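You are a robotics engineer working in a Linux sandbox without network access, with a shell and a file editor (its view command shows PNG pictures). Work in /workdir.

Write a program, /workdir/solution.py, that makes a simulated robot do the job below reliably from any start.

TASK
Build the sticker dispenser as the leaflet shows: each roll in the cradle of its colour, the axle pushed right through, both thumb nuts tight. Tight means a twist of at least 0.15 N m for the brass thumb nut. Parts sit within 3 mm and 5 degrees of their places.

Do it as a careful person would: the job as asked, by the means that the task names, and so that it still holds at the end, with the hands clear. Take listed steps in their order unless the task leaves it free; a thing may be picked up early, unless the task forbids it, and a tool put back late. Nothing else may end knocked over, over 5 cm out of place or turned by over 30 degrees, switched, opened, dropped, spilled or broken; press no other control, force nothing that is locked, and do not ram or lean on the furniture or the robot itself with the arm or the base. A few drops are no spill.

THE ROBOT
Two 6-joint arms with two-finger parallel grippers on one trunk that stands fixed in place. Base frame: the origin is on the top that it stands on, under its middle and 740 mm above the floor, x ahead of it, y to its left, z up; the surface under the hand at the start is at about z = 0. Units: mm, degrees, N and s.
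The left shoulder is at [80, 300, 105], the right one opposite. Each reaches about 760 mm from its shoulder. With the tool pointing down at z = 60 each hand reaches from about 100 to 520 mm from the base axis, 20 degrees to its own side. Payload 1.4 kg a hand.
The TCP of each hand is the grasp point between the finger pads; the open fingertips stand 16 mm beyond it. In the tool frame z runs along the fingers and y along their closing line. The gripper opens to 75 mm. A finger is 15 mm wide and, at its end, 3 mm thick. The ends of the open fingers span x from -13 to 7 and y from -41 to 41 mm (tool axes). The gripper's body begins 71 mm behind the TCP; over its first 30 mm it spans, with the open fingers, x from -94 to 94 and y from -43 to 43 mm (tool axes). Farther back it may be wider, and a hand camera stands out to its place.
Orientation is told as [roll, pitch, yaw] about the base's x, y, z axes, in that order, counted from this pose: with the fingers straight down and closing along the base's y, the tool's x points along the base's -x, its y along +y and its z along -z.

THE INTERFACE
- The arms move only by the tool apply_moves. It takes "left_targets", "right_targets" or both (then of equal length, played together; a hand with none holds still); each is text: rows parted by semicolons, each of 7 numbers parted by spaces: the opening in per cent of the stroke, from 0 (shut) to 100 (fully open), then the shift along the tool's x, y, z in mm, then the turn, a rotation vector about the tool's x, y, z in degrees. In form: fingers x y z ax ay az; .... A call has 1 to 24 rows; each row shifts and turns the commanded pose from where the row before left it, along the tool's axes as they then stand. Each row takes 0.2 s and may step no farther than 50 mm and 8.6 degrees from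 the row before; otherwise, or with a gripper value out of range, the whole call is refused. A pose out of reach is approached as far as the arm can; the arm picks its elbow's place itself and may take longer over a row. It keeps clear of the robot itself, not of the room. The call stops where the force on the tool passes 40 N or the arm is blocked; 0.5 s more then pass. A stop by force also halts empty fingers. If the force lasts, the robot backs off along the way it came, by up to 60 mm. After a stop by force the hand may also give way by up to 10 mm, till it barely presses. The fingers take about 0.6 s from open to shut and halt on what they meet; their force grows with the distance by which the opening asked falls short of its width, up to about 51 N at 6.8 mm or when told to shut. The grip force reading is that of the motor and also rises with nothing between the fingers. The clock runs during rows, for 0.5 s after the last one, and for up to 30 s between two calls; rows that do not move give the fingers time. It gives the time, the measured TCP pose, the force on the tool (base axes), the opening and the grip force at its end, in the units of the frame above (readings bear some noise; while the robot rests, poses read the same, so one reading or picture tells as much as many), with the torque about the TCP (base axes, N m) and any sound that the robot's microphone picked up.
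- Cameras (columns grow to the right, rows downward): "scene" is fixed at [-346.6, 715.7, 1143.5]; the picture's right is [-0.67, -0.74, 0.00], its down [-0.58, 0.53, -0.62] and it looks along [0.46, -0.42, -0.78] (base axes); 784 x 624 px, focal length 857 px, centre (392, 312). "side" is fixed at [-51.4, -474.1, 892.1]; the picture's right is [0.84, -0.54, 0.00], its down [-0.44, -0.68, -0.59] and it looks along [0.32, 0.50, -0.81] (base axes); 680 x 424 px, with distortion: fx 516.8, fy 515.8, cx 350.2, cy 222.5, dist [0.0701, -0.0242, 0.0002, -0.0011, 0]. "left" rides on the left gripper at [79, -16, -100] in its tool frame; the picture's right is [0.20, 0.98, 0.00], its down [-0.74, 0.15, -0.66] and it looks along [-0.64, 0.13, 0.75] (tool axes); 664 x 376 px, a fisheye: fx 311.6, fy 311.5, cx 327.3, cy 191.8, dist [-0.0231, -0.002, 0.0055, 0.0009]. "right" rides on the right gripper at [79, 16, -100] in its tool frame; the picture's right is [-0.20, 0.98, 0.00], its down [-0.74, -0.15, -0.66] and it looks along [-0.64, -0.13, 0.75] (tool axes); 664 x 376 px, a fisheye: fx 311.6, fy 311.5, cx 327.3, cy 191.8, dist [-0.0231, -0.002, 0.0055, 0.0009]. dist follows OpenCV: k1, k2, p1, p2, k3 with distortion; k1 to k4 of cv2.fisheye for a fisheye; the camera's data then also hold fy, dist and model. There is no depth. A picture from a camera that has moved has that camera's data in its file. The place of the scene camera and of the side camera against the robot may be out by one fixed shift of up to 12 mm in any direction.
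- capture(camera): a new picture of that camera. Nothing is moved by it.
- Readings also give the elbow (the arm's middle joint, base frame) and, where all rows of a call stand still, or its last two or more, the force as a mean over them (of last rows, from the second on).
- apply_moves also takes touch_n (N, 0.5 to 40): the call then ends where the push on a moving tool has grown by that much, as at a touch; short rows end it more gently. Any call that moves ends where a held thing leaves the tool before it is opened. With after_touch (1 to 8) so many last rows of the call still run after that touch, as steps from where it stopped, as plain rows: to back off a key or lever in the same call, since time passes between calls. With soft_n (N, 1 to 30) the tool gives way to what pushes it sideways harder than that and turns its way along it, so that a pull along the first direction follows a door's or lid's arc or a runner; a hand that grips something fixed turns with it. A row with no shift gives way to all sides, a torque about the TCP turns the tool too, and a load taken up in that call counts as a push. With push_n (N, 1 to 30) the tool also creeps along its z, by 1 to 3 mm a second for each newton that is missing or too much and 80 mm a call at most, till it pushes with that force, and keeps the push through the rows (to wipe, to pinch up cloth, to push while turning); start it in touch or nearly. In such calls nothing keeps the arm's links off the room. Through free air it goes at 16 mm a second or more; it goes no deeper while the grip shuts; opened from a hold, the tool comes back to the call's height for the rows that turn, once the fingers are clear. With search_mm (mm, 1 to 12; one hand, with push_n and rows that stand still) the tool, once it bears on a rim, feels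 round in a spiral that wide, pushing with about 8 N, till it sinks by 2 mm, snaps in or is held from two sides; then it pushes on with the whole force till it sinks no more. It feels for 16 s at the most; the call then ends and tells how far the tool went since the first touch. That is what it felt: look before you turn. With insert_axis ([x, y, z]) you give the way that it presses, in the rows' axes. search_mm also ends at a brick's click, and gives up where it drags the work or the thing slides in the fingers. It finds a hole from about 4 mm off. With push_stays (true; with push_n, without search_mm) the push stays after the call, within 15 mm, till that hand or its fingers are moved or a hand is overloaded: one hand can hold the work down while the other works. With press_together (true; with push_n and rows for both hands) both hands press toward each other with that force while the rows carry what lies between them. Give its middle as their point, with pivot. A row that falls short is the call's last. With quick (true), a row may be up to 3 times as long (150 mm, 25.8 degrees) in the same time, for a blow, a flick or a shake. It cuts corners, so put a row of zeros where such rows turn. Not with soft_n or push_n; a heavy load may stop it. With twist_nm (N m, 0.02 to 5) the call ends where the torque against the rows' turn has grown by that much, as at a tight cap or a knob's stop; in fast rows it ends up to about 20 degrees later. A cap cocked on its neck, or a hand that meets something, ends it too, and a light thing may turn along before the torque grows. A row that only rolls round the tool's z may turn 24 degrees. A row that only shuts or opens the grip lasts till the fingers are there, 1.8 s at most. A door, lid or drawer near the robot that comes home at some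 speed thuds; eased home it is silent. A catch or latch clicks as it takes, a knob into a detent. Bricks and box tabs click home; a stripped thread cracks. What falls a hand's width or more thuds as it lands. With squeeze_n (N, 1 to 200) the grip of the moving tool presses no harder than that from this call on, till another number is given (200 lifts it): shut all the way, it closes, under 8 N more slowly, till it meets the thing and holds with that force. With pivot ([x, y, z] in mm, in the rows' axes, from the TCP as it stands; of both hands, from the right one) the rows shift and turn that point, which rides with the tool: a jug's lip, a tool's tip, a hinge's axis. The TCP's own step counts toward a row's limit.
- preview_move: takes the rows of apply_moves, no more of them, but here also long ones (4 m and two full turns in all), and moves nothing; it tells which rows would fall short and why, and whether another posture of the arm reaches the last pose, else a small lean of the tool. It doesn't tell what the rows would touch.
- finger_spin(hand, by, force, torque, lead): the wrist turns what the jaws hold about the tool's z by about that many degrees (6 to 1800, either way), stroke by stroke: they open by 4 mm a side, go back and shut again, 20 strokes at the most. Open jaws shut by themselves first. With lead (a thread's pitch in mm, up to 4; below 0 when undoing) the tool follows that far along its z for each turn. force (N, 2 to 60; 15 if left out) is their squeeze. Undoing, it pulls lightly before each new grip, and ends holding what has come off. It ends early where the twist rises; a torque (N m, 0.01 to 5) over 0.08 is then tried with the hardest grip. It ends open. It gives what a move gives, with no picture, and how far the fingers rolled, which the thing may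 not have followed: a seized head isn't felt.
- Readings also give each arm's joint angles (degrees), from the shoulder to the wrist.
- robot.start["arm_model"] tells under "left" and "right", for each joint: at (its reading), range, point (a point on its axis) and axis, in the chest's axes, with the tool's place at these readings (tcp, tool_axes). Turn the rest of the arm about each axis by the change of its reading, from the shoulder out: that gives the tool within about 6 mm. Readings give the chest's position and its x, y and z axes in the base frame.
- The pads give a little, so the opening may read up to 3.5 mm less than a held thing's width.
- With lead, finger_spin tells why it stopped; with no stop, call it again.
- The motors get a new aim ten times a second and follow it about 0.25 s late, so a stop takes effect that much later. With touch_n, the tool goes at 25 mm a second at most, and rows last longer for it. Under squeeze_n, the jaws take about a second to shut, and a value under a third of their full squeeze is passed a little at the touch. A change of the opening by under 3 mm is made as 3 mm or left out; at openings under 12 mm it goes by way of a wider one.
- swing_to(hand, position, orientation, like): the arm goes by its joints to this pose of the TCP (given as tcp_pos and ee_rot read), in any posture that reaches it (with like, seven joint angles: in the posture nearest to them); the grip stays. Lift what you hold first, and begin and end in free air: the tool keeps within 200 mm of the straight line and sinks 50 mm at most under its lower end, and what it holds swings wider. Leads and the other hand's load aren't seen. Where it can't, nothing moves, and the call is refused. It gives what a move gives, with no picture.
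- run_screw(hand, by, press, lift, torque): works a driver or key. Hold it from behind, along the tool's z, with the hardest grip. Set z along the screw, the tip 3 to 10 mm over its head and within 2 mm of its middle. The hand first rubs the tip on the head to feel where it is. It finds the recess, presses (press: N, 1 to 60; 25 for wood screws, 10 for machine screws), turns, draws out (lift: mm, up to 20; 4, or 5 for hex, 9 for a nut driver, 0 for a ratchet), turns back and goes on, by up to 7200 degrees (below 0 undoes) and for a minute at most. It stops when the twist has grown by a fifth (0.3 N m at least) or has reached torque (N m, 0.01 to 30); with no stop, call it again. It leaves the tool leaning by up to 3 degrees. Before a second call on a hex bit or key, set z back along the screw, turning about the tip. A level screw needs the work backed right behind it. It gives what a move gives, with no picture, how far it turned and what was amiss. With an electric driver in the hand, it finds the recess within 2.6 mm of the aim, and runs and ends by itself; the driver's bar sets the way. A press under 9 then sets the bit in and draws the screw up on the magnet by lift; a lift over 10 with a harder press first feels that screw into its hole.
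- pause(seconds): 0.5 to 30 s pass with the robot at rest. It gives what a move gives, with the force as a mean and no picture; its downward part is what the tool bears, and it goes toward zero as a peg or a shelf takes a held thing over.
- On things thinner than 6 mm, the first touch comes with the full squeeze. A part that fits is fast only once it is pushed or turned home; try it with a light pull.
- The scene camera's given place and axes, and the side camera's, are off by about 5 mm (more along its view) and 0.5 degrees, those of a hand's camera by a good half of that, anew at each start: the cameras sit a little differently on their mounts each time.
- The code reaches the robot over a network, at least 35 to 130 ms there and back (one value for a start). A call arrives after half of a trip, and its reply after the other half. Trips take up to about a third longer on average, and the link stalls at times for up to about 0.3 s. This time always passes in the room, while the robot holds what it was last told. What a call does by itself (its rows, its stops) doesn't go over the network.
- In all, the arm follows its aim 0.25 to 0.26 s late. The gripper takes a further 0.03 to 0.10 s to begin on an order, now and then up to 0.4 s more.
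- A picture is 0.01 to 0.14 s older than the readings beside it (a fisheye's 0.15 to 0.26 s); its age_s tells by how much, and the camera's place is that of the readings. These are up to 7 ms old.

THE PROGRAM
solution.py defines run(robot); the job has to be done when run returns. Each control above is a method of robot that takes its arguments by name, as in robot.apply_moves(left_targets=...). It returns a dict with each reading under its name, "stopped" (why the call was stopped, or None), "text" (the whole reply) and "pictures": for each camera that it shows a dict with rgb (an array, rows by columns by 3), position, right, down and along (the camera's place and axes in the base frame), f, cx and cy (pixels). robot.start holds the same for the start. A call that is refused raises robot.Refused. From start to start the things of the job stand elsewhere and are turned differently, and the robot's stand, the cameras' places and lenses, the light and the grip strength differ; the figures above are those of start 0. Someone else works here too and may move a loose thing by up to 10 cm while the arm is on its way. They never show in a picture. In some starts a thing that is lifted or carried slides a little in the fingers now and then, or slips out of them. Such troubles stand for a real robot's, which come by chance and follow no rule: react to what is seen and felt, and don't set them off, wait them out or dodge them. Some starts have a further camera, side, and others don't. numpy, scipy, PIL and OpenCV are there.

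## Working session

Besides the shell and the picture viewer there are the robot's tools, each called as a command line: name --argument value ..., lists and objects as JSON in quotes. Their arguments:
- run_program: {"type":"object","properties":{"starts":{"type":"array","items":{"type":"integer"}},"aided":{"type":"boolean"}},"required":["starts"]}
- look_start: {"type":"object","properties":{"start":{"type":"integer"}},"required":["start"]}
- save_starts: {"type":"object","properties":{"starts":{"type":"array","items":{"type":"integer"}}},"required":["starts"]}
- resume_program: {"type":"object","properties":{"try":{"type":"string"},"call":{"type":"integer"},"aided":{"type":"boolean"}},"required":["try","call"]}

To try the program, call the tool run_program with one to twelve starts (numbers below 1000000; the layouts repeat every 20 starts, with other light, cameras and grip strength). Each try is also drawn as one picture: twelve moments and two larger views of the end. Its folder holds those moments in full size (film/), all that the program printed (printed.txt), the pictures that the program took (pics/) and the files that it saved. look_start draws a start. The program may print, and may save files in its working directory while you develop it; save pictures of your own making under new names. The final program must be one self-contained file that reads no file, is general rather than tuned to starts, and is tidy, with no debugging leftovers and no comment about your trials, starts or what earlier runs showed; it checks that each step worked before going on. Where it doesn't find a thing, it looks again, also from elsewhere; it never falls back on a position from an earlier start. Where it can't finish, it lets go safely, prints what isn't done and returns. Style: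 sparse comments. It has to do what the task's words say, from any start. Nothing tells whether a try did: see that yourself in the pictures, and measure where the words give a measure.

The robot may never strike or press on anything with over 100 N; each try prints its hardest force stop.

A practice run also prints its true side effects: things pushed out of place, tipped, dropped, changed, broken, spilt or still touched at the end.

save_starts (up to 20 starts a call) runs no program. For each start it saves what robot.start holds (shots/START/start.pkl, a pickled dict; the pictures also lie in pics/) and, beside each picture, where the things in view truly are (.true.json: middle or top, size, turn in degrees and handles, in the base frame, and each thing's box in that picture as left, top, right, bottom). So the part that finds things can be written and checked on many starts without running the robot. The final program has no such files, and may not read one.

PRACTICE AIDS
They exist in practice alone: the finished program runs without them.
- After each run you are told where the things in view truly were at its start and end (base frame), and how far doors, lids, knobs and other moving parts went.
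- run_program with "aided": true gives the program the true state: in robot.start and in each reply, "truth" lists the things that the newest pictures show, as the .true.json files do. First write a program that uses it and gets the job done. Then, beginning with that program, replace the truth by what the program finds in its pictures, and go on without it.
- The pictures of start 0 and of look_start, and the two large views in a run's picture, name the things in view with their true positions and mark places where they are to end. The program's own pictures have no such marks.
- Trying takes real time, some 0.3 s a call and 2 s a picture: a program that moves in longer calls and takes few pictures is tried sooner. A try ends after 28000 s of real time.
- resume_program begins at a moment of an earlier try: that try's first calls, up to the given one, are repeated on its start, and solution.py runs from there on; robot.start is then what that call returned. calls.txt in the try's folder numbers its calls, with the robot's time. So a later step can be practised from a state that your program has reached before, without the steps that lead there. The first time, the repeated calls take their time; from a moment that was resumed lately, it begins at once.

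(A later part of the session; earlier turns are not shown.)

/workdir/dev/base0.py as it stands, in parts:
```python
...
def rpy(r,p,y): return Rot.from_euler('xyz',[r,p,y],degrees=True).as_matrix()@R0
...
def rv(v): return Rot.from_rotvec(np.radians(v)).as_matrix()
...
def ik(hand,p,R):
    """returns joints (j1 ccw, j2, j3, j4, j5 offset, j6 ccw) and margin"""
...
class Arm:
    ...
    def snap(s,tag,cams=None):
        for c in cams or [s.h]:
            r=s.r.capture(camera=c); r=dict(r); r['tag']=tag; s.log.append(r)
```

View /workdir/v/m.png

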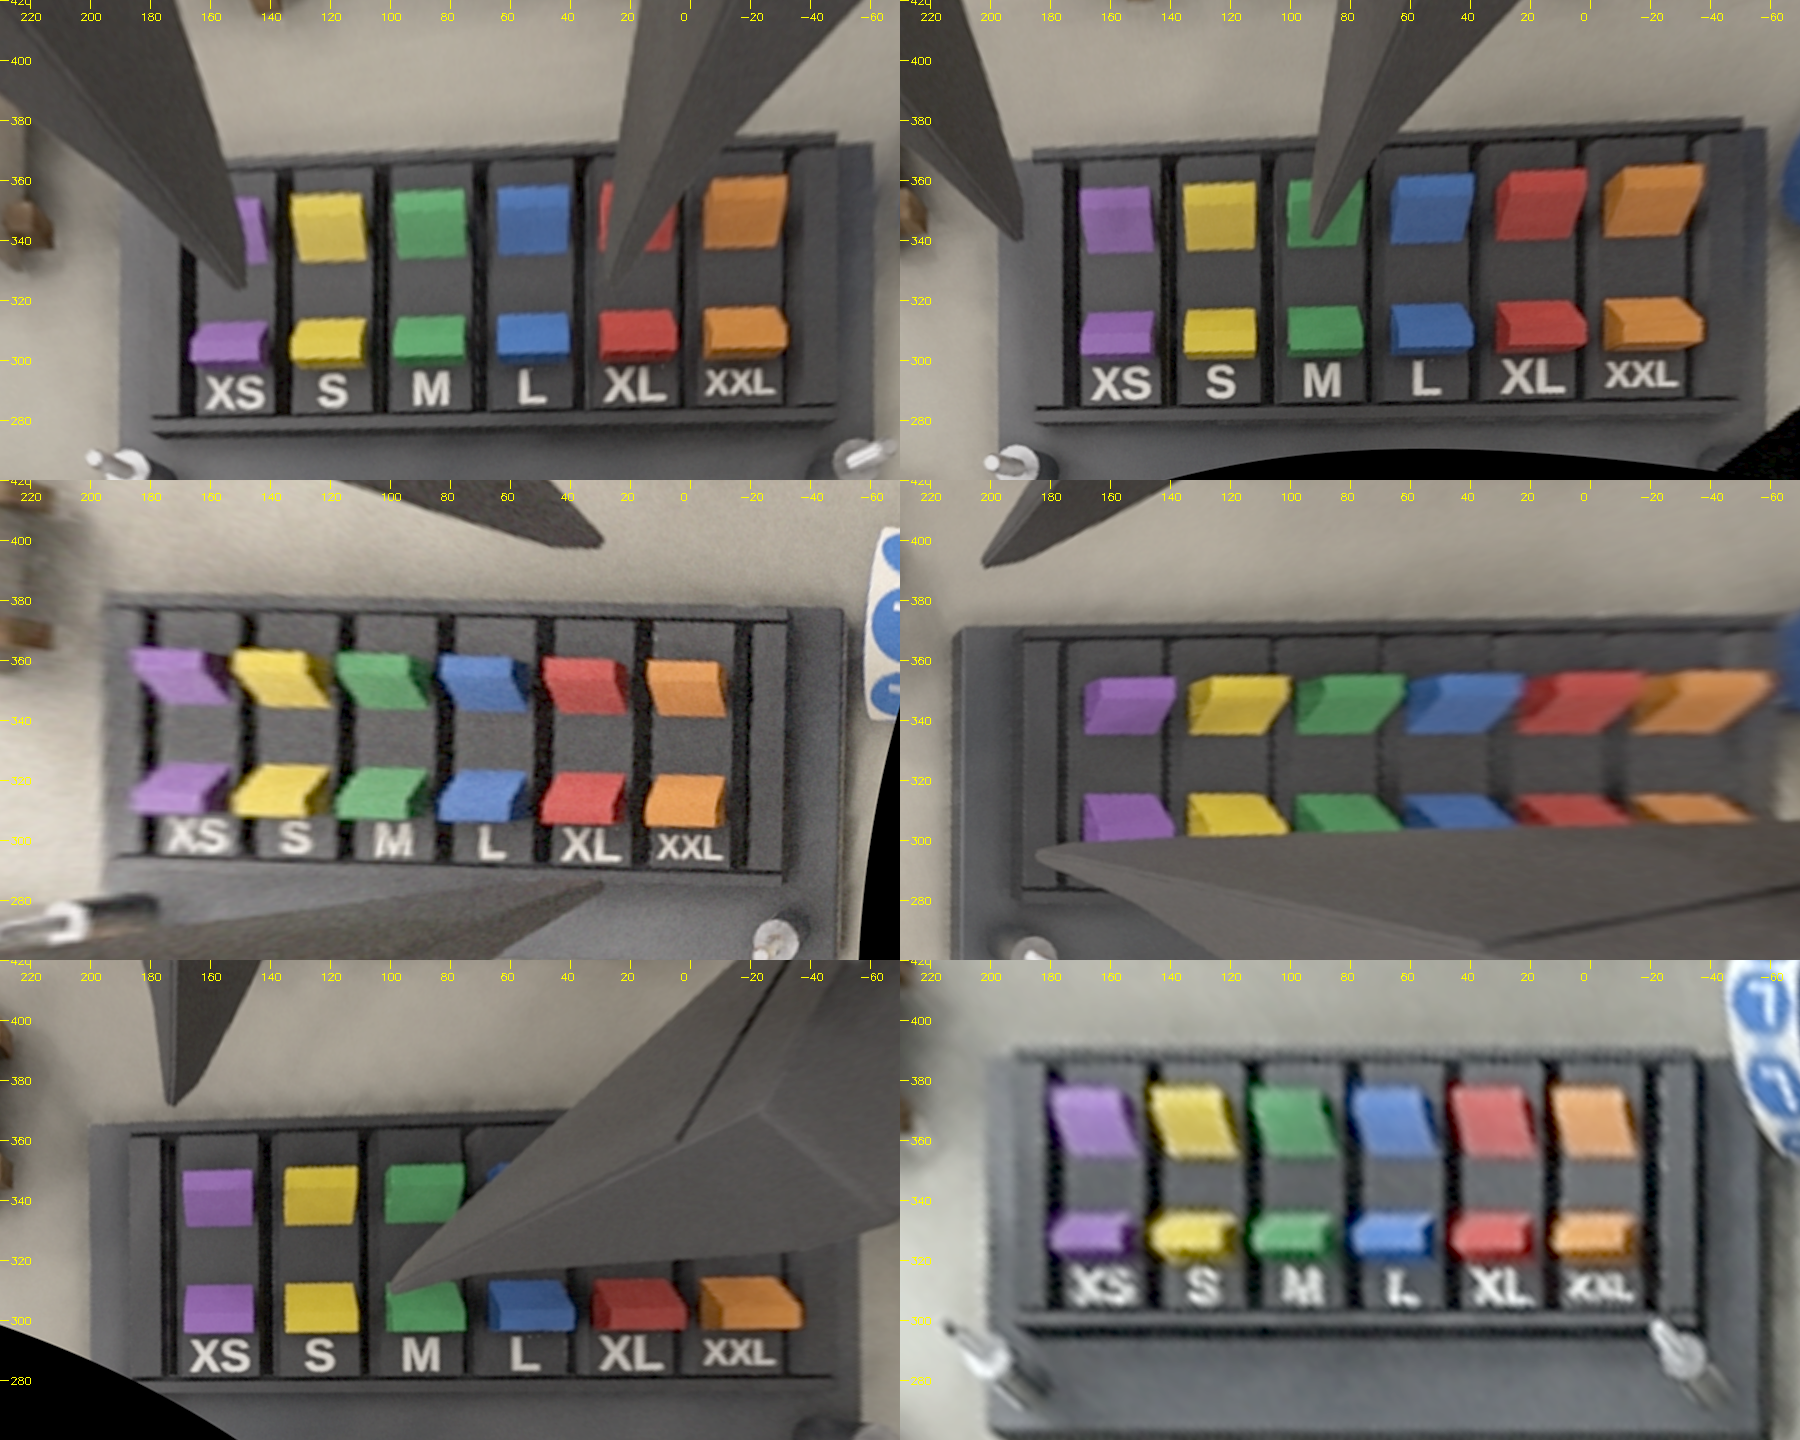

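```bash
cd /workdir; cat dev/base0.py > solution.py; cat >> solution.py <<'E'
def run(robot):
    log=[];mv=[]
    rng=np.random.default_rng(1)
    L=Arm(robot,'left',log);Rr=Arm(robot,'right',log)
    def go(A,p,R,**k):
        r=A.go(p,R,**k); mv.append((A.h,np.array(p,float),R,{a:b for a,b in r.items() if a not in('pictures','truth')},len(log)))
    def look(A,t,d,r,p,y,tag,g=100):
        R=rpy(r,p,y); s=1 if A.h=='left' else -1
        along=R@[-.643,.133*s,.754]
        P=np.array(t)-along*d
        P[2]=max(P[2],84)
        q,m=ik(A.h,P,R)
        if m<3: print('skip',tag,P,m);return
        go(A,P,R,g=g,hold=1);A.snap(tag)
    try:
        for g in (100,70,45,20,0):
            go(L,[250,520,120],rpy(0,0,0),g=g,hold=3);L.snap('fing')
        go(L,[300,300,120],rpy(0,0,0),g=100)
        for t,d,r,p,y in [([330,150,25],70,0,0,0),([330,80,25],110,0,10,0),([330,20,25],80,0,0,0),([330,0,25],80,0,-20,-20),([330,80,25],90,0,10,-45),([330,120,25],80,0,15,-90),([330,130,25],80,-20,0,-90),([330,130,25],80,0,0,-130),([330,100,25],80,0,0,-150),([300,160,25],80,10,10,-60),([330,140,25],80,0,-25,0),([330,140,25],80,0,0,40),([330,140,25],80,0,0,80),([300,180,25],90,0,20,0),([340,120,25],150,0,0,-30)]:
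            look(L,t,d,r,p,y,'base')
        go(L,[300,250,120],rpy(0,0,0))
        for t,d,r,p,y in [([390,260,40],80,0,0,70),([390,260,40],80,20,0,80),([390,300,40],80,0,0,30),([390,300,40],80,0,-20,0),([390,370,40],130,0,10,0),([390,450,40],80,0,0,-30),([390,480,40],80,0,0,-80),([390,490,40],80,-15,0,-90),([250,480,25],90,0,0,-60),([250,480,25],90,0,0,0),([250,370,25],90,0,-15,0),([250,370,25],120,0,15,0),([250,270,25],80,0,0,0),([250,290,25],80,0,0,80),([440,170,25],80,0,0,0),([440,170,25],80,0,0,-70),([440,80,25],90,0,-15,0)]:
            look(L,t,d,r,p,y,'left')
        for c,R in (([340,160,100],rpy(0,0,0)),([340,0,100],rpy(0,-20,0))):
            p=np.array(c,float)
            go(L,p,R,hold=1)
            for k in range(45):
                p=p+rng.normal(size=3)*[1,3,6][k%3]*.7-(p-c)*.1
                go(L,p,R@rv(rng.normal(size=3)*.7),hold=k%2)
                if k%5==0: L.snap('small')
        go(L,[300,350,130],rpy(0,0,0))
        go(Rr,[330,-250,150],rpy(0,0,0))
        for g in (100,70,45,20,0):
            go(Rr,[230,-100,120],rpy(0,0,0),g=g,hold=3);Rr.snap('fing')
        for t,d,r,p,y in [([330,0,25],100,0,0,0),([330,20,25],100,0,0,45),([330,20,25],100,0,0,90),([330,20,25],100,0,0,130),([330,80,25],100,25,0,90),([330,120,25],100,35,0,80),([440,-30,25],100,0,-10,30),([440,-30,25],100,10,0,90),([380,-220,12],170,0,0,0),([380,-200,12],170,0,0,-60),([300,-200,12],170,0,0,-90),([230,-200,12],130,0,15,0),([230,-200,12],130,0,0,60),([300,-200,12],170,0,0,90),([150,-200,12],170,0,25,30)]:
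            look(Rr,t,d,r,p,y,'right')
    finally:
        pickle.dump((log,mv),open('log.pkl','wb'))
E
```

```text
(no output)
```

run_program --starts '[1]'

```text
start 1: the program ran to its end; ended at 181 s after 202 calls; force stops 0; side effects: none; picture: runs/004_start1/film.png
truly, at the start (base frame, mm): divider plate middle [390.0, 490.0, 36.0], turned 0.0 degrees; divider plate middle [390.0, 451.0, 36.0], turned 0.0 degrees; divider plate middle [390.0, 412.0, 36.0], turned 0.0 degrees; divider plate middle [390.0, 373.0, 36.0], turned 0.0 degrees; divider plate middle [390.0, 334.0, 36.0], turned 0.0 degrees; divider plate middle [390.0, 295.0, 36.0], turned 0.0 degrees; divider plate middle [390.0, 256.0, 36.0], turned 0.0 degrees; purple sticker roll middle [482.0, -213.0, 40.0], turned -4.0 degrees; yellow sticker roll middle [315.0, -135.0, 40.0], turned -90.0 degrees; green sticker roll middle [474.0, -317.0, 40.0], turned -177.0 degrees; blue sticker roll middle [366.0, -76.0, 40.0], turned 85.0 degrees; red sticker roll middle [315.0, -305.0, 40.0], turned -90.0 degrees; orange sticker roll middle [322.0, -250.0, 40.0], turned -122.0 degrees; steel axle middle [460.0, 80.0, 28.0], turned -90.0 degrees; peel bar middle [250.0, 375.0, 27.0], turned -90.0 degrees; brass thumb nut middle [230.0, -180.0, 18.0], turned -90.0 degrees
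truly, at the end (base frame, mm): divider plate middle [390.0, 490.0, 36.0], turned 0.0 degrees; divider plate middle [390.0, 451.0, 36.0], turned 0.0 degrees; divider plate middle [390.0, 412.0, 36.0], turned 0.0 degrees; divider plate middle [390.0, 373.0, 36.0], turned 0.0 degrees; divider plate middle [390.0, 334.0, 36.0], turned 0.0 degrees; divider plate middle [390.0, 295.0, 36.0], turned 0.0 degrees; divider plate middle [390.0, 256.0, 36.0], turned 0.0 degrees; purple sticker roll middle [482.0, -213.0, 40.0], turned -4.0 degrees; yellow sticker roll middle [315.0, -135.0, 40.0], turned -90.0 degrees; green sticker roll middle [474.0, -317.0, 40.0], turned -177.0 degrees; blue sticker roll middle [366.0, -76.0, 40.0], turned 85.0 degrees; red sticker roll middle [315.0, -305.0, 40.0], turned -90.0 degrees; orange sticker roll middle [322.0, -250.0, 40.0], turned -122.0 degrees; steel axle middle [460.0, 80.0, 28.0], turned -90.0 degrees; peel bar middle [250.0, 375.0, 27.0], turned -90.0 degrees; brass thumb nut middle [230.0, -180.0, 18.0], turned -90.0 degrees

right t 151.5 cmd [ 230. -100.  120.] [0. 0. 0.] err [-0.6  0.2  3. ] [0.7 0.4 0.1] F [2.1, 0.6, 1.6] q [42.7, 4.3, 0.0, 100.6, 74.9, 89.2, 42.6] []
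right t 153.2 cmd [ 230. -100.  120.] [0. 0. 0.] err [-1.1 -0.4  1. ] [0.2 0.2 0.1] F [1.9, 1.3, 1.1] q [43.0, 4.3, 0.0, 101.0, 74.7, 89.7, 42.9] []
right t 154.8 cmd [ 230. -100.  120.] [0. 0. 0.] err [-1.1 -0.6  1. ] [0.1 0.2 0.2] F [1.7, -0.8, 1.3] q [43.0, 4.3, 0.0, 101.0, 74.7, 89.8, 42.9] []
right t 156.4 cmd [ 230. -100.  120.] [0. 0. 0.] err [-1.  -0.7  0.9] [0.1 0.2 0.1] F [0.1, 0.2, 0.0] q [43.0, 4.3, 0.0, 101.1, 74.7, 89.8, 42.9] []
right t 157.8 cmd [ 230. -100.  120.] [0. 0. 0.] err [-0.9 -0.8  0.9] [0.1 0.2 0.1] F [0.7, 1.1, 0.7] q [42.9, 4.3, 0.0, 101.1, 74.7, 89.8, 42.9] []
right t 159.6 cmd [265.7  13.3 100.4] [0. 0. 0.] err [ 0.5 -1.3  0.3] [ 0.4 -0.2  0.1] F [-4.4, -5.9, -2.6] q [51.2, 28.5, 0.0, 74.3, 76.7, 89.9, 51.1] []
right t 161.8 cmd [275.13 -16.06 100.4 ] [ 0.  0. 45.] err [ 1.77 -0.74 -2.4 ] [-0.21  0.21 -0.7 ] F [3.2, 3.3, 2.9] q [51.6, 29.3, 0.0, 73.8, 77.2, 90.0, 7.4] []
right t 164.0 cmd [316.7 -44.3 100.4] [ 0.  0. 90.] err [-1.6  1.6 -3.2] [-0.5  0.4 -0.2] F [3.2, 5.3, 0.4] q [49.8, 28.3, 0.0, 75.5, 76.8, 90.1, -40.0] []
right t 166.0 cmd [361.14 -37.81 100.4 ] [  0.   0. 130.] err [-1.94  0.61  1.6 ] [ 0.18 -0.37 -0.1 ] F [0.8, 2.9, 2.3] q [47.7, 29.0, 0.0, 73.4, 77.3, 90.1, -82.3] []
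skip right [349.81  15.7   98.96] -99
skip right [350.7   51.06  94.39] -99
right t 169.8 cmd [367.17 -56.69  88.09] [  0. -10.  30.] err [-2.17  1.79 -3.99] [-0.23  0.79  0.73] F [5.4, 5.3, 2.2] q [38.4, 28.1, 0.0, 77.9, 64.9, 91.0, 7.6] []
skip right [440.   -94.3  101.56] -99
right t 171.8 cmd [ 270.69 -197.39  140.18] [0. 0. 0.] err [ 3.21  1.39 -0.38] [-0.4 -0.3  0.7] F [3.3, 3.2, 2.3] q [22.3, 1.2, 0.0, 99.9, 78.7, 90.5, 21.7] []
right t 174.4 cmd [344.93 -94.03 140.18] [  0.   0. -60.] err [-0.03 -2.27  0.42] [ 0.11 -0.4  -0.1 ] F [3.5, 0.5, 1.0] q [28.4, 16.7, 0.0, 81.8, 81.1, 90.1, 88.5] []
skip right [322.61 -90.69 140.18] -4.189946914821974
skip right [ 174.63 -182.71  128.31] 2.9137624800857225
right t 178.8 cmd [ 173.23 -263.75  110.02] [ 0.  0. 60.] err [ 2.07  2.05 -0.32] [ 0.23 -0.6  -0.4 ] F [2.5, 0.6, 3.0] q [29.0, -26.4, 0.0, 128.2, 77.6, 90.1, -30.6] []
right t 180.6 cmd [ 277.39 -309.31  140.18] [ 0.  0. 90.] err [-1.69  0.81 -2.38] [-0.1 -0.3 -0.1] F [-5.5, 1.1, -3.4] q [9.4, -11.9, 0.0, 112.3, 79.2, 90.2, -80.5] []
skip right [  99.81 -202.87  174.37] -13.926005309725909
```

```bash
cd /workdir; cat > dev/fric.py <<'E'
import sys; sys.path.insert(0,'dev')
from base0 import *
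log,mv=pickle.load(open('runs/004_start1/log.pkl','rb'))
rows=[]
for h,p,R,r,n in mv:
    qc=ik(h,p,R)[0]; qm=ik(h,r[h+'_tcp_pos'],rpy(*r[h+'_ee_rot']))[0]
    rows.append((h,qc,qm))
for h in ('left','right'):
    QC=np.array([r[1] for r in rows if r[0]==h]);QM=np.array([r[2] for r in rows if r[0]==h])
    E=QM-QC; D=np.diff(QC,axis=0,prepend=QC[:1])
    W,H=300,260
    im=np.full((H*2,W*6,3),255,'u1')
    for j in range(6):
        cv2.line(im,(j*W,H//2),(j*W+W,H//2),(200,200,200));cv2.line(im,(j*W+W//2,0),(j*W+W//2,H),(200,200,200))
        for k in range(1,len(E)):
            u=QC[k,j]-QM[k-1,j]
            cv2.circle(im,(int(j*W+W/2+np.clip(u,-3,3)*45),int(H/2-E[k,j]*100)),2,(0,0,255) if abs(u)>3 else (255,0,0),-1)
            cv2.circle(im,(int(j*W+W/2+np.clip(u,-3,3)*45),int(H*1.5-np.clip(QM[k,j]-QM[k-1,j],-3,3)*40)),2,(0,0,255) if abs(u)>3 else (255,0,0),-1)
        cv2.line(im,(j*W,H+H//2),(j*W+W,H+H//2),(200,200,200))
    cv2.imwrite(f'v/f_{h}.png',im)
    if h=='left':
        for k in range(40,64): print(D[k],E[k])
E
python3 dev/fric.py
```

```text
[-0.03  0.85 -0.99  0.95 -0.36 -0.1 ] [ 54.23 -40.12  35.99  -6.47   2.17 -95.43]
[ 0.67  0.73 -1.25  1.23  0.38 -0.67] [ 52.74 -40.56  37.3   -7.97   2.67 -93.98]
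[-0.06 -1.32  1.36 -1.54  0.06 -0.08] [ 53.28 -39.23  35.7   -6.35   1.6  -94.31]
[ 0.03  1.07 -0.78  0.95  0.28  0.08] [ 52.89 -40.3   36.5   -7.79   2.07 -94.26]
[ 1.1   0.22  1.36 -1.31 -1.15 -1.22] [ 51.64 -38.68  35.15  -7.47   3.56 -92.95]
[ 0.11 -1.44  1.49 -1.24  0.02  0.72] [ 52.55 -36.76  33.43  -6.07   2.58 -93.95]
[-0.58 -0.64  0.15 -0.14  0.82  0.37] [ 53.62 -36.87  33.28  -5.9    1.26 -94.41]
[ 0.74  1.9  -1.79  1.28 -0.46 -1.9 ] [ 51.58 -38.27  35.17  -7.53   2.72 -92.39]
[ 0.22  0.31 -0.5   0.65 -0.01  1.69] [ 50.96 -38.07  35.53  -8.14   3.33 -92.45]
[-0.36 -1.16  1.88 -1.97  0.08 -1.82] [ 51.73 -36.85  33.62  -6.37   2.66 -92.87]
[ 0.5  -0.8  -0.34  0.98  0.03  1.16] [ 52.26 -35.96  32.79  -6.59   2.04 -93.76]
[-0.2   0.81 -0.96  0.65 -0.03 -1.45] [ 51.9  -36.83  33.76  -7.23   2.56 -92.63]
[-0.07 -0.63  1.01 -1.01  0.01  0.2 ] [ 52.32 -36.23  32.77  -6.13   2.09 -93.41]
[-0.01  4.1  -2.85  1.01 -1.06  1.16] [ 49.12 -40.11  37.18  -8.67   5.14 -90.13]
[-0.83 -1.89  2.03 -1.7   1.51 -0.23] [ 50.81 -39.07  36.18  -7.65   2.6  -92.12]
[ 0.03 -0.4   0.32  0.2   0.21  1.01] [ 51.27 -38.92  35.85  -7.91   2.43 -93.02]
[-0.06 -0.04  0.85 -1.29 -1.55 -0.56] [ 51.64 -38.83  35.19  -6.57   3.6  -92.7 ]
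[-0.15  0.3  -0.7   0.9   0.57  0.92] [ 51.72 -39.12  35.86  -7.44   3.08 -93.36]
[-0.72  0.39 -0.43 -0.01  1.04 -1.23] [ 52.18 -40.39  37.36  -7.82   2.01 -92.67]
[ 0.41 -0.58  2.66 -1.5  -0.94  0.9 ] [ 52.49 -39.51  35.69  -7.64   3.15 -93.72]
[ 0.36  0.24 -0.82  1.08 -0.72 -0.68] [ 52.29 -38.9   36.38  -8.32   4.28 -93.19]
[-0.48 -1.41  1.21 -0.94  0.91  0.52] [ 53.92 -38.04  35.19  -7.39   2.42 -95.11]
[-0.27 -0.93  1.46  0.26  0.63 -0.52] [ 55.76 -37.28  33.69  -7.66   1.99 -96.62]
[ 1.57 -0.83  0.86 -0.99 -2.66  0.15] [ 54.58 -34.33  30.8   -4.98   4.37 -95.82]
```

View /workdir/v/f_left.png

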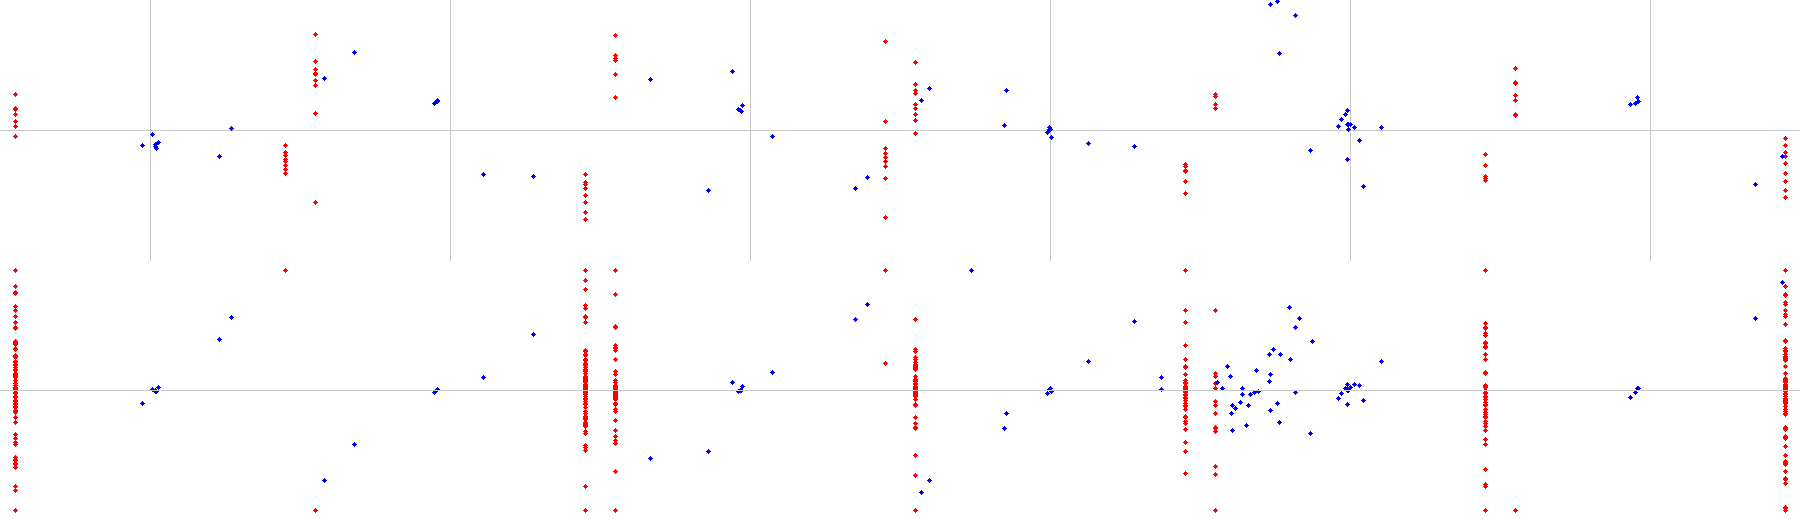

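```bash
cd /workdir; sed -n 6,48p runs/004_start1/printed.txt | cut -c1-200
```

```text
left t 11.6 cmd [300. 300. 120.] [0. 0. 0.] err [-4.2 -0.1 -0.4] [-0.3  0.2  0. ] F [-5.5, 0.9, -3.2] q [-0.2, 1.9, 0.0, 104.0, 74.3, 89.7, -0.2] []
left t 13.5 cmd [284.99 140.69  84.  ] [0. 0. 0.] err [-4.19  1.11  0.9 ] [-0.3  0.6  0. ] F [-2.8, 2.9, -0.8] q [30.6, 9.0, 0.0, 104.2, 67.3, 89.4, 30.5] []
left t 14.9 cmd [274.75  65.37 118.96] [ 0. 10.  0.] err [0.45 2.63 0.34] [-0.  -0.5 -0.1] F [-7.1, 6.1, -3.7] q [39.1, 23.6, 0.0, 79.6, 84.2, 84.1, 38.6] []
left t 16.3 cmd [278.56   9.36  85.32] [0. 0. 0.] err [0.34 0.14 5.78] [-0.8 -0.4 -0. ] F [0.6, 1.1, 2.1] q [47.8, 26.1, 0.0, 80.0, 73.0, 89.7, 47.8] []
left t 18.1 cmd [261.55  13.59  84.  ] [ -0. -20. -20.] err [ 1.05 -0.79 -1.7 ] [0.21 0.88 0.67] F [2.1, -4.0, 1.5] q [56.0, 11.3, 0.0, 101.3, 51.8, 101.2, 35.2] []
left t 20.1 cmd [289.57 103.5  101.88] [  0.  10. -45.] err [-0.47 -0.2   0.32] [-0.14 -0.56  0.15] F [-4.5, 2.6, -1.0] q [41.6, 25.3, 0.0, 81.2, 83.0, 90.8, -3.2] []
left t 22.3 cmd [319.36 154.08  96.58] [  0.  15. -90.] err [-1.46 -1.78 -1.68] [0.1  0.68 0.38] F [7.2, -4.9, 0.9] q [41.9, 20.8, 0.0, 91.0, 79.0, 100.6, -46.7] []
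skip base [340.63 181.44  85.32] -0.7691796483083095
left t 24.5 cmd [354.91 176.24  85.32] [   0.    0. -130.] err [ 0.19 -0.84 -1.82] [0.49 0.11 0.3 ] F [3.5, -3.5, 0.4] q [30.9, 9.4, 0.0, 103.9, 67.1, 90.4, -98.8] []
skip base [369.23 134.93  85.32] 2.6043099668838323
left t 27.5 cmd [261.52 184.74  90.61] [ 10.  10. -60.] err [ 1.68 -2.44 -1.31] [-0.41  0.11 -0.15] F [3.0, -2.3, 0.4] q [42.1, 6.4, 0.0, 108.9, 71.0, 102.2, -18.3] []
left t 30.3 cmd [257.89 129.36  84.  ] [  0. -25.   0.] err [-0.09 -0.16  0.4 ] [ 0.   0.4 -0.5] F [2.6, -3.4, 1.1] q [45.3, -11.3, 0.0, 124.1, 49.3, 107.1, 42.2] []
left t 32.5 cmd [297.43  98.78  85.32] [ 0.  0. 40.] err [-2.13  1.02 -0.12] [-0.05 -0.56 -0.9 ] F [-4.4, 3.3, -2.3] q [32.7, 10.6, 0.0, 101.9, 66.9, 90.2, 71.8] []
left t 34.6 cmd [331.55  87.49  85.32] [ 0.  0. 80.] err [-2.75 -0.19  0.28] [-0.02 -0.1  -0.7 ] F [-4.1, 2.8, -1.9] q [31.5, 11.9, 0.0, 100.4, 67.6, 90.1, 110.8] []
skip base [268.83 168.03 108.56] 1.0235860688534473
left t 38.6 cmd [246.5  150.95 138.1 ] [  0.   0. -30.] err [ 3.7  -2.15 -0.2 ] [-0.2  -0.35  0.5 ] F [2.9, -2.3, 0.8] q [37.1, 2.8, 0.0, 98.8, 78.0, 90.1, 7.6] []
left t 40.2 cmd [300. 250. 120.] [0. 0. 0.] err [-2.3 -0.1  1.7] [ 0.2 -0.  -0.9] F [0.1, -0.5, 0.0] q [10.3, 3.1, 0.0, 102.2, 74.8, 90.2, 9.5] []
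left t 43.1 cmd [382.4  208.02 100.32] [ 0.  0. 70.] err [-4.7   1.18 -0.22] [ 0.17  0.47 -0.5 ] F [-4.7, 1.4, -2.6] q [8.5, 14.8, 0.0, 93.5, 72.1, 90.1, 78.0] []
skip left [411.23 204.02  93.04] -11.525021030328176
left t 45.1 cmd [350.77 265.07 100.32] [ 0.  0. 30.] err [ 0.43 -1.27 -1.72] [ 0.18  0.68 -0.  ] F [4.1, -1.3, 0.8] q [2.6, 13.5, 0.0, 95.6, 71.6, 90.2, 32.5] []
left t 47.1 cmd [321.03 289.36  84.  ] [  0. -20.   0.] err [ 0.47 -0.26 -0.9 ] [-0.   0.5  0.1] F [4.6, -0.4, 1.4] q [2.5, -10.0, 0.0, 123.1, 47.4, 90.9, 2.5] []
skip left [324.7  352.71 151.05] -3.6621520993133316
left t 49.1 cmd [340.13 466.51 100.32] [  0.   0. -30.] err [-0.13 -3.31  0.58] [-0.03 -0.45 -0.1 ] F [-5.8, -3.3, -2.6] q [-24.0, 16.4, 0.0, 91.2, 72.0, 89.8, -54.2] []
left t 51.5 cmd [370.59 528.81 100.32] [  0.   0. -80.] err [ 0.41 -2.01  1.28] [ 0.05 -0.3  -0.1 ] F [-3.9, -3.1, -0.5] q [-30.0, 20.9, 0.0, 85.0, 73.7, 89.9, -110.1] []
skip left [395.33 541.44 101.02] -8.336359209314082
left t 53.5 cmd [210.7  524.13  92.86] [  0.   0. -60.] err [ 2.1  -0.73 -1.06] [-0.28  0.3  -0.7 ] F [1.0, 0.1, 0.4] q [-46.6, -2.9, 0.0, 115.0, 68.4, 90.1, -107.3] []
left t 56.1 cmd [192.13 468.03  92.86] [0. 0. 0.] err [2.37 2.17 0.44] [ 0.1 -0.1 -0.4] F [2.8, 6.8, 2.6] q [-43.6, -5.2, 0.0, 116.8, 68.3, 90.0, -44.0] []
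left t 57.5 cmd [176.54 358.03  84.  ] [  0. -15.   0.] err [ 1.66 13.17  2.3 ] [ 0.11  2.2  -0.48] F [0.6, 2.9, 3.2] q [-29.7, -32.9, 0.0, 135.7, 66.0, 83.7, -29.6] []
skip left [198.89 354.04 132.37] 0.5300091729029504
left t 58.3 cmd [198.56 259.36  85.32] [0. 0. 0.] err [-20.36 111.74   0.98] [  0.04 -12.9   -0.49] F [0.0, 3.1, 1.8] q [-29.7, -33.0, 0.0, 135.7, 66.0, 83.6, -29.6] []
left t 59.1 cmd [251.55 237.49  85.32] [ 0.  0. 80.] err [-73.45 133.61   0.98] [  9.05 -10.71 -80.12] F [1.6, 2.2, 2.4] q [-29.7, -33.0, 0.0, 135.7, 66.0, 83.6, -29.6] []
left t 59.9 cmd [388.56 159.36  85.32] [0. 0. 0.] err [-210.36  211.34    0.88] [ -0.06 -12.9   -0.5 ] F [-0.2, 2.4, 1.7] q [-29.6, -33.0, 0.0, 135.7, 66.0, 83.6, -29.5] []
left t 62.9 cmd [412.41 214.7   85.32] [  0.   0. -70.] err [-209.21  210.5     6.58] [  0.41 -13.33  -0.34] F [2.0, -2.0, 0.7] q [-34.9, -32.4, 0.0, 135.8, 65.4, 82.7, -104.4] []
left t 64.5 cmd [366.54  68.03  84.  ] [  0. -15.   0.] err [-182.34  297.87    3.1 ] [ 10.73  -5.26 -41.03] F [1.3, 4.7, 2.3] q [-23.4, -44.4, 0.0, 140.7, 66.3, 80.4, -64.6] []
left t 66.1 cmd [340. 160. 100.] [0. 0. 0.] err [-120.9  286.1   15.6] [  9.87  -5.4  -40.42] F [-1.3, -3.1, -1.9] q [-29.8, -20.4, 0.0, 124.1, 65.5, 92.2, -70.5] []
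left t 66.9 cmd [340.24 160.58 100.23] [ 0.91  0.64 -0.31] err [-121.64  286.82   16.27] [  9.42  -5.1  -40.46] F [-1.2, 0.9, -1.2] q [-29.4, -20.5, 0.0, 124.1, 65.4, 93.0, -70.6] []
left t 67.9 cmd [339.09 161.74 100.97] [-0.21  0.02 -0.38] err [-120.39  287.46   16.13] [  9.95  -4.88 -40.5 ] F [-1.7, -3.6, -2.9] q [-30.3, -19.8, 0.0, 123.4, 66.0, 92.4, -71.6] []
left t 68.6 cmd [336.09 160.88  98.85] [-0.42  0.03  0.2 ] err [-118.99  290.02   18.05] [ 10.23  -4.79 -40.79] F [1.0, -1.8, 0.1] q [-30.9, -19.7, 0.0, 123.4, 66.0, 92.5, -71.8] []
left t 69.6 cmd [335.93 160.61  98.97] [ 0.19  0.91 -0.7 ] err [-118.23  290.69   18.23] [  9.58  -5.3  -40.31] F [0.6, 1.8, 0.7] q [-30.6, -19.8, 0.0, 123.4, 65.9, 92.8, -71.9] []
left t 70.3 cmd [330.65 156.58  98.71] [ 0.3   0.15 -0.15] err [-118.75  295.42   17.59] [  9.96  -4.87 -40.55] F [3.9, 0.8, 1.2] q [-31.8, -21.2, 0.0, 124.5, 65.8, 92.4, -72.9] []
left t 71.3 cmd [340.48 152.25  97.25] [-1.43  0.45 -0.47] err [-125.48  291.05   16.25] [ 10.39  -5.24 -40.87] F [-1.7, 1.3, -1.5] q [-29.3, -20.4, 0.0, 124.6, 66.3, 92.6, -70.9] []
left t 72.1 cmd [340.07 151.88  97.64] [-0.08 -0.86  0.48] err [-123.87  291.22   17.56] [  9.96  -4.83 -41.29] F [3.4, 0.3, 3.6] q [-29.9, -21.4, 0.0, 124.7, 65.9, 91.7, -71.0] []
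left t 73.0 cmd [339.91 150.7   97.67] [-0.07  0.03  0.35] err [-124.61  292.     17.03] [  9.75  -5.36 -40.88] F [1.0, 0.6, 0.7] q [-29.6, -21.4, 0.0, 124.9, 65.8, 92.0, -70.5] []
```

```bash
cd /workdir; python3 - <<'E'
import pickle
log,mv=pickle.load(open('runs/004_start1/log.pkl','rb'))
for k in (25,26,27,28,29,30,31,32):
    r=mv[k][3]; print(k,r['stopped'],[l for l in r['text'].split('\n') if not l.startswith(('left_','right_','chest'))],[a for a in r if not a.startswith(('left_','right_','chest'))])
print(mv[26][3]['text'])
E
```

```text
25 None ['time_s: 56.1', "left joints allow a turn about the tool's z of: [70.0, -180.0]"] ['stopped', 'text', 'time_s', "left joints allow a turn about the tool's z of"]
26 None ['time_s: 57.5', "left hand out of reach, approached as far as the arm can: row 4 (row 4: the arm would meet the robot's body; short by 13.0 mm and 2.0 degrees)", "left joints allow a turn about the tool's z of: [70.0, 0.0]"] ['stopped', 'text', 'time_s', 'left hand out of reach, approached as far as the arm can', "left joints allow a turn about the tool's z of"]
27 None ['time_s: 58.3', "left hand out of reach, approached as far as the arm can: row 1 (row 1: the arm would meet the robot's body; short by 25.0 mm and 4.0 degrees)", "left joints allow a turn about the tool's z of: [70.0, 0.0]"] ['stopped', 'text', 'time_s', 'left hand out of reach, approached as far as the arm can', "left joints allow a turn about the tool's z of"]
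28 None ['time_s: 59.1', "left hand out of reach, approached as far as the arm can: row 1 (row 1: the arm would meet the robot's body; short by 5.0 mm and 7.0 degrees)", "left joints allow a turn about the tool's z of: [70.0, 0.0]"] ['stopped', 'text', 'time_s', 'left hand out of reach, approached as far as the arm can', "left joints allow a turn about the tool's z of"]
29 None ['time_s: 59.9', "left hand out of reach, approached as far as the arm can: row 1 (row 1: the arm would meet the robot's body; short by 12.0 mm and 6.0 degrees)", "left joints allow a turn about the tool's z of: [60.0, 0.0]"] ['stopped', 'text', 'time_s', 'left hand out of reach, approached as far as the arm can', "left joints allow a turn about the tool's z of"]
30 None ['time_s: 62.9', "left joints allow a turn about the tool's z of: [10.0, -250.0]"] ['stopped', 'text', 'time_s', "left joints allow a turn about the tool's z of"]
31 None ['time_s: 64.5', "left hand out of reach, approached as far as the arm can: row 5 (row 5: the arm would meet the robot's body; short by 7.0 mm and 3.0 degrees)", "left joints allow a turn about the tool's z of: [0.0, -30.0]"] ['stopped', 'text', 'time_s', 'left hand out of reach, approached as far as the arm can', "left joints allow a turn about the tool's z of"]
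32 None ['time_s: 66.1', "left joints allow a turn about the tool's z of: [40.0, -210.0]"] ['stopped', 'text', 'time_s', "left joints allow a turn about the tool's z of"]
time_s: 57.5
left_tcp_pos: [178.2, 371.2, 86.3]
left_ee_rot: [0.1, -12.8, -0.5]
left_contact_force: [0.6, 2.9, 3.2]
left_wrist_torque: [-0.01, 0.05, -0.08]
left_width: 75.0
left_grasp_force: 0.1
left_joint angles: [-29.7, -32.9, 0.0, 135.7, 66.0, 83.7, -29.6]
left_elbow: [-47.0, 239.1, 327.0]
left hand out of reach, approached as far as the arm can: row 4 (row 4: the arm would meet the robot's body; short by 13.0 mm and 2.0 degrees)
right_tcp_pos: [397.5, -295.1, 119.3]
right_ee_rot: [0.4, 1.7, 0.0]
right_contact_force: [0.0, 0.0, 0.7]
right_wrist_torque: [0.01, -0.01, 0.0]
right_width: 75.0
right_grasp_force: 0.0
right_joint angles: [0.6, 26.3, 0.0, 73.8, 81.7, 89.6, 0.6]
right_elbow: [197.2, -299.1, 342.3]
left joints allow a turn about the tool's z of: [70.0, 0.0]
chest position: [-0.1, -0.0, 104.8]
chest axes: [[1.0, 0.0, 0.0], [0.0, 1.0, 0.0], [0.0, 0.0, 1.0]]
```

```bash
cd /workdir; cat > dev/fric.py <<'E'
import sys; sys.path.insert(0,'dev')
from base0 import *
log,mv=pickle.load(open('runs/004_start1/log.pkl','rb'))
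print([k for k,m in enumerate(mv) if 'out of reach' in m[3]['text']])
def T(p,R): M=np.eye(4);M[:3,:3]=R;M[:3,3]=p;return M
W,H=300,260
im=np.full((H*2,W*6,3),255,'u1')
for seg in (range(32,78),range(79,124)):
    h='left'
    C=[T(mv[k][1],mv[k][2]) for k in seg]; M=[T(mv[k][3][h+'_tcp_pos'],rpy(*mv[k][3][h+'_ee_rot'])) for k in seg]
    R=Rot.from_matrix([m[:3,:3]@c[:3,:3].T for c,m in zip(C,M)]).mean().as_matrix()
    t=np.mean([m[:3,3]-R@c[:3,3] for c,m in zip(C,M)],0)
    C=[T(t,R)@c for c in C]
    QC=np.array([ik(h,c[:3,3],c[:3,:3])[0] for c in C]);QM=np.array([ik(h,c[:3,3],c[:3,:3])[0] for c in M])
    E=QM-QC
    print(QM[0])
    for j in range(6):
        cv2.line(im,(j*W,H//2),(j*W+W,H//2),(200,200,200));cv2.line(im,(j*W+W//2,0),(j*W+W//2,H*2),(200,200,200))
        for k in range(1,len(E)):
            u=QC[k,j]-QM[k-1,j]
            cv2.circle(im,(int(j*W+W/2+np.clip(u,-2,2)*70),int(H/2-E[k,j]*140)),2,(0,0,255) if k%2 else (255,0,0),-1)
            cv2.circle(im,(int(j*W+W/2+np.clip(u,-2,2)*70),int(H*1.5-np.clip(QM[k,j]-QM[k-1,j],-2,2)*70)),2,(0,0,255) if k%2 else (255,0,0),-1)
        cv2.line(im,(j*W,H+H//2),(j*W+W,H+H//2),(200,200,200))
cv2.imwrite(f'v/f_{h}.png',im)
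E
python3 dev/fric.py
```

```text
[26, 27, 28, 29, 31, 78, 124]
[ 29.82 -20.38 124.08  65.49   2.13 -70.56]
[ 33.96 -42.68 137.8   72.81  -9.47 -74.36]
```

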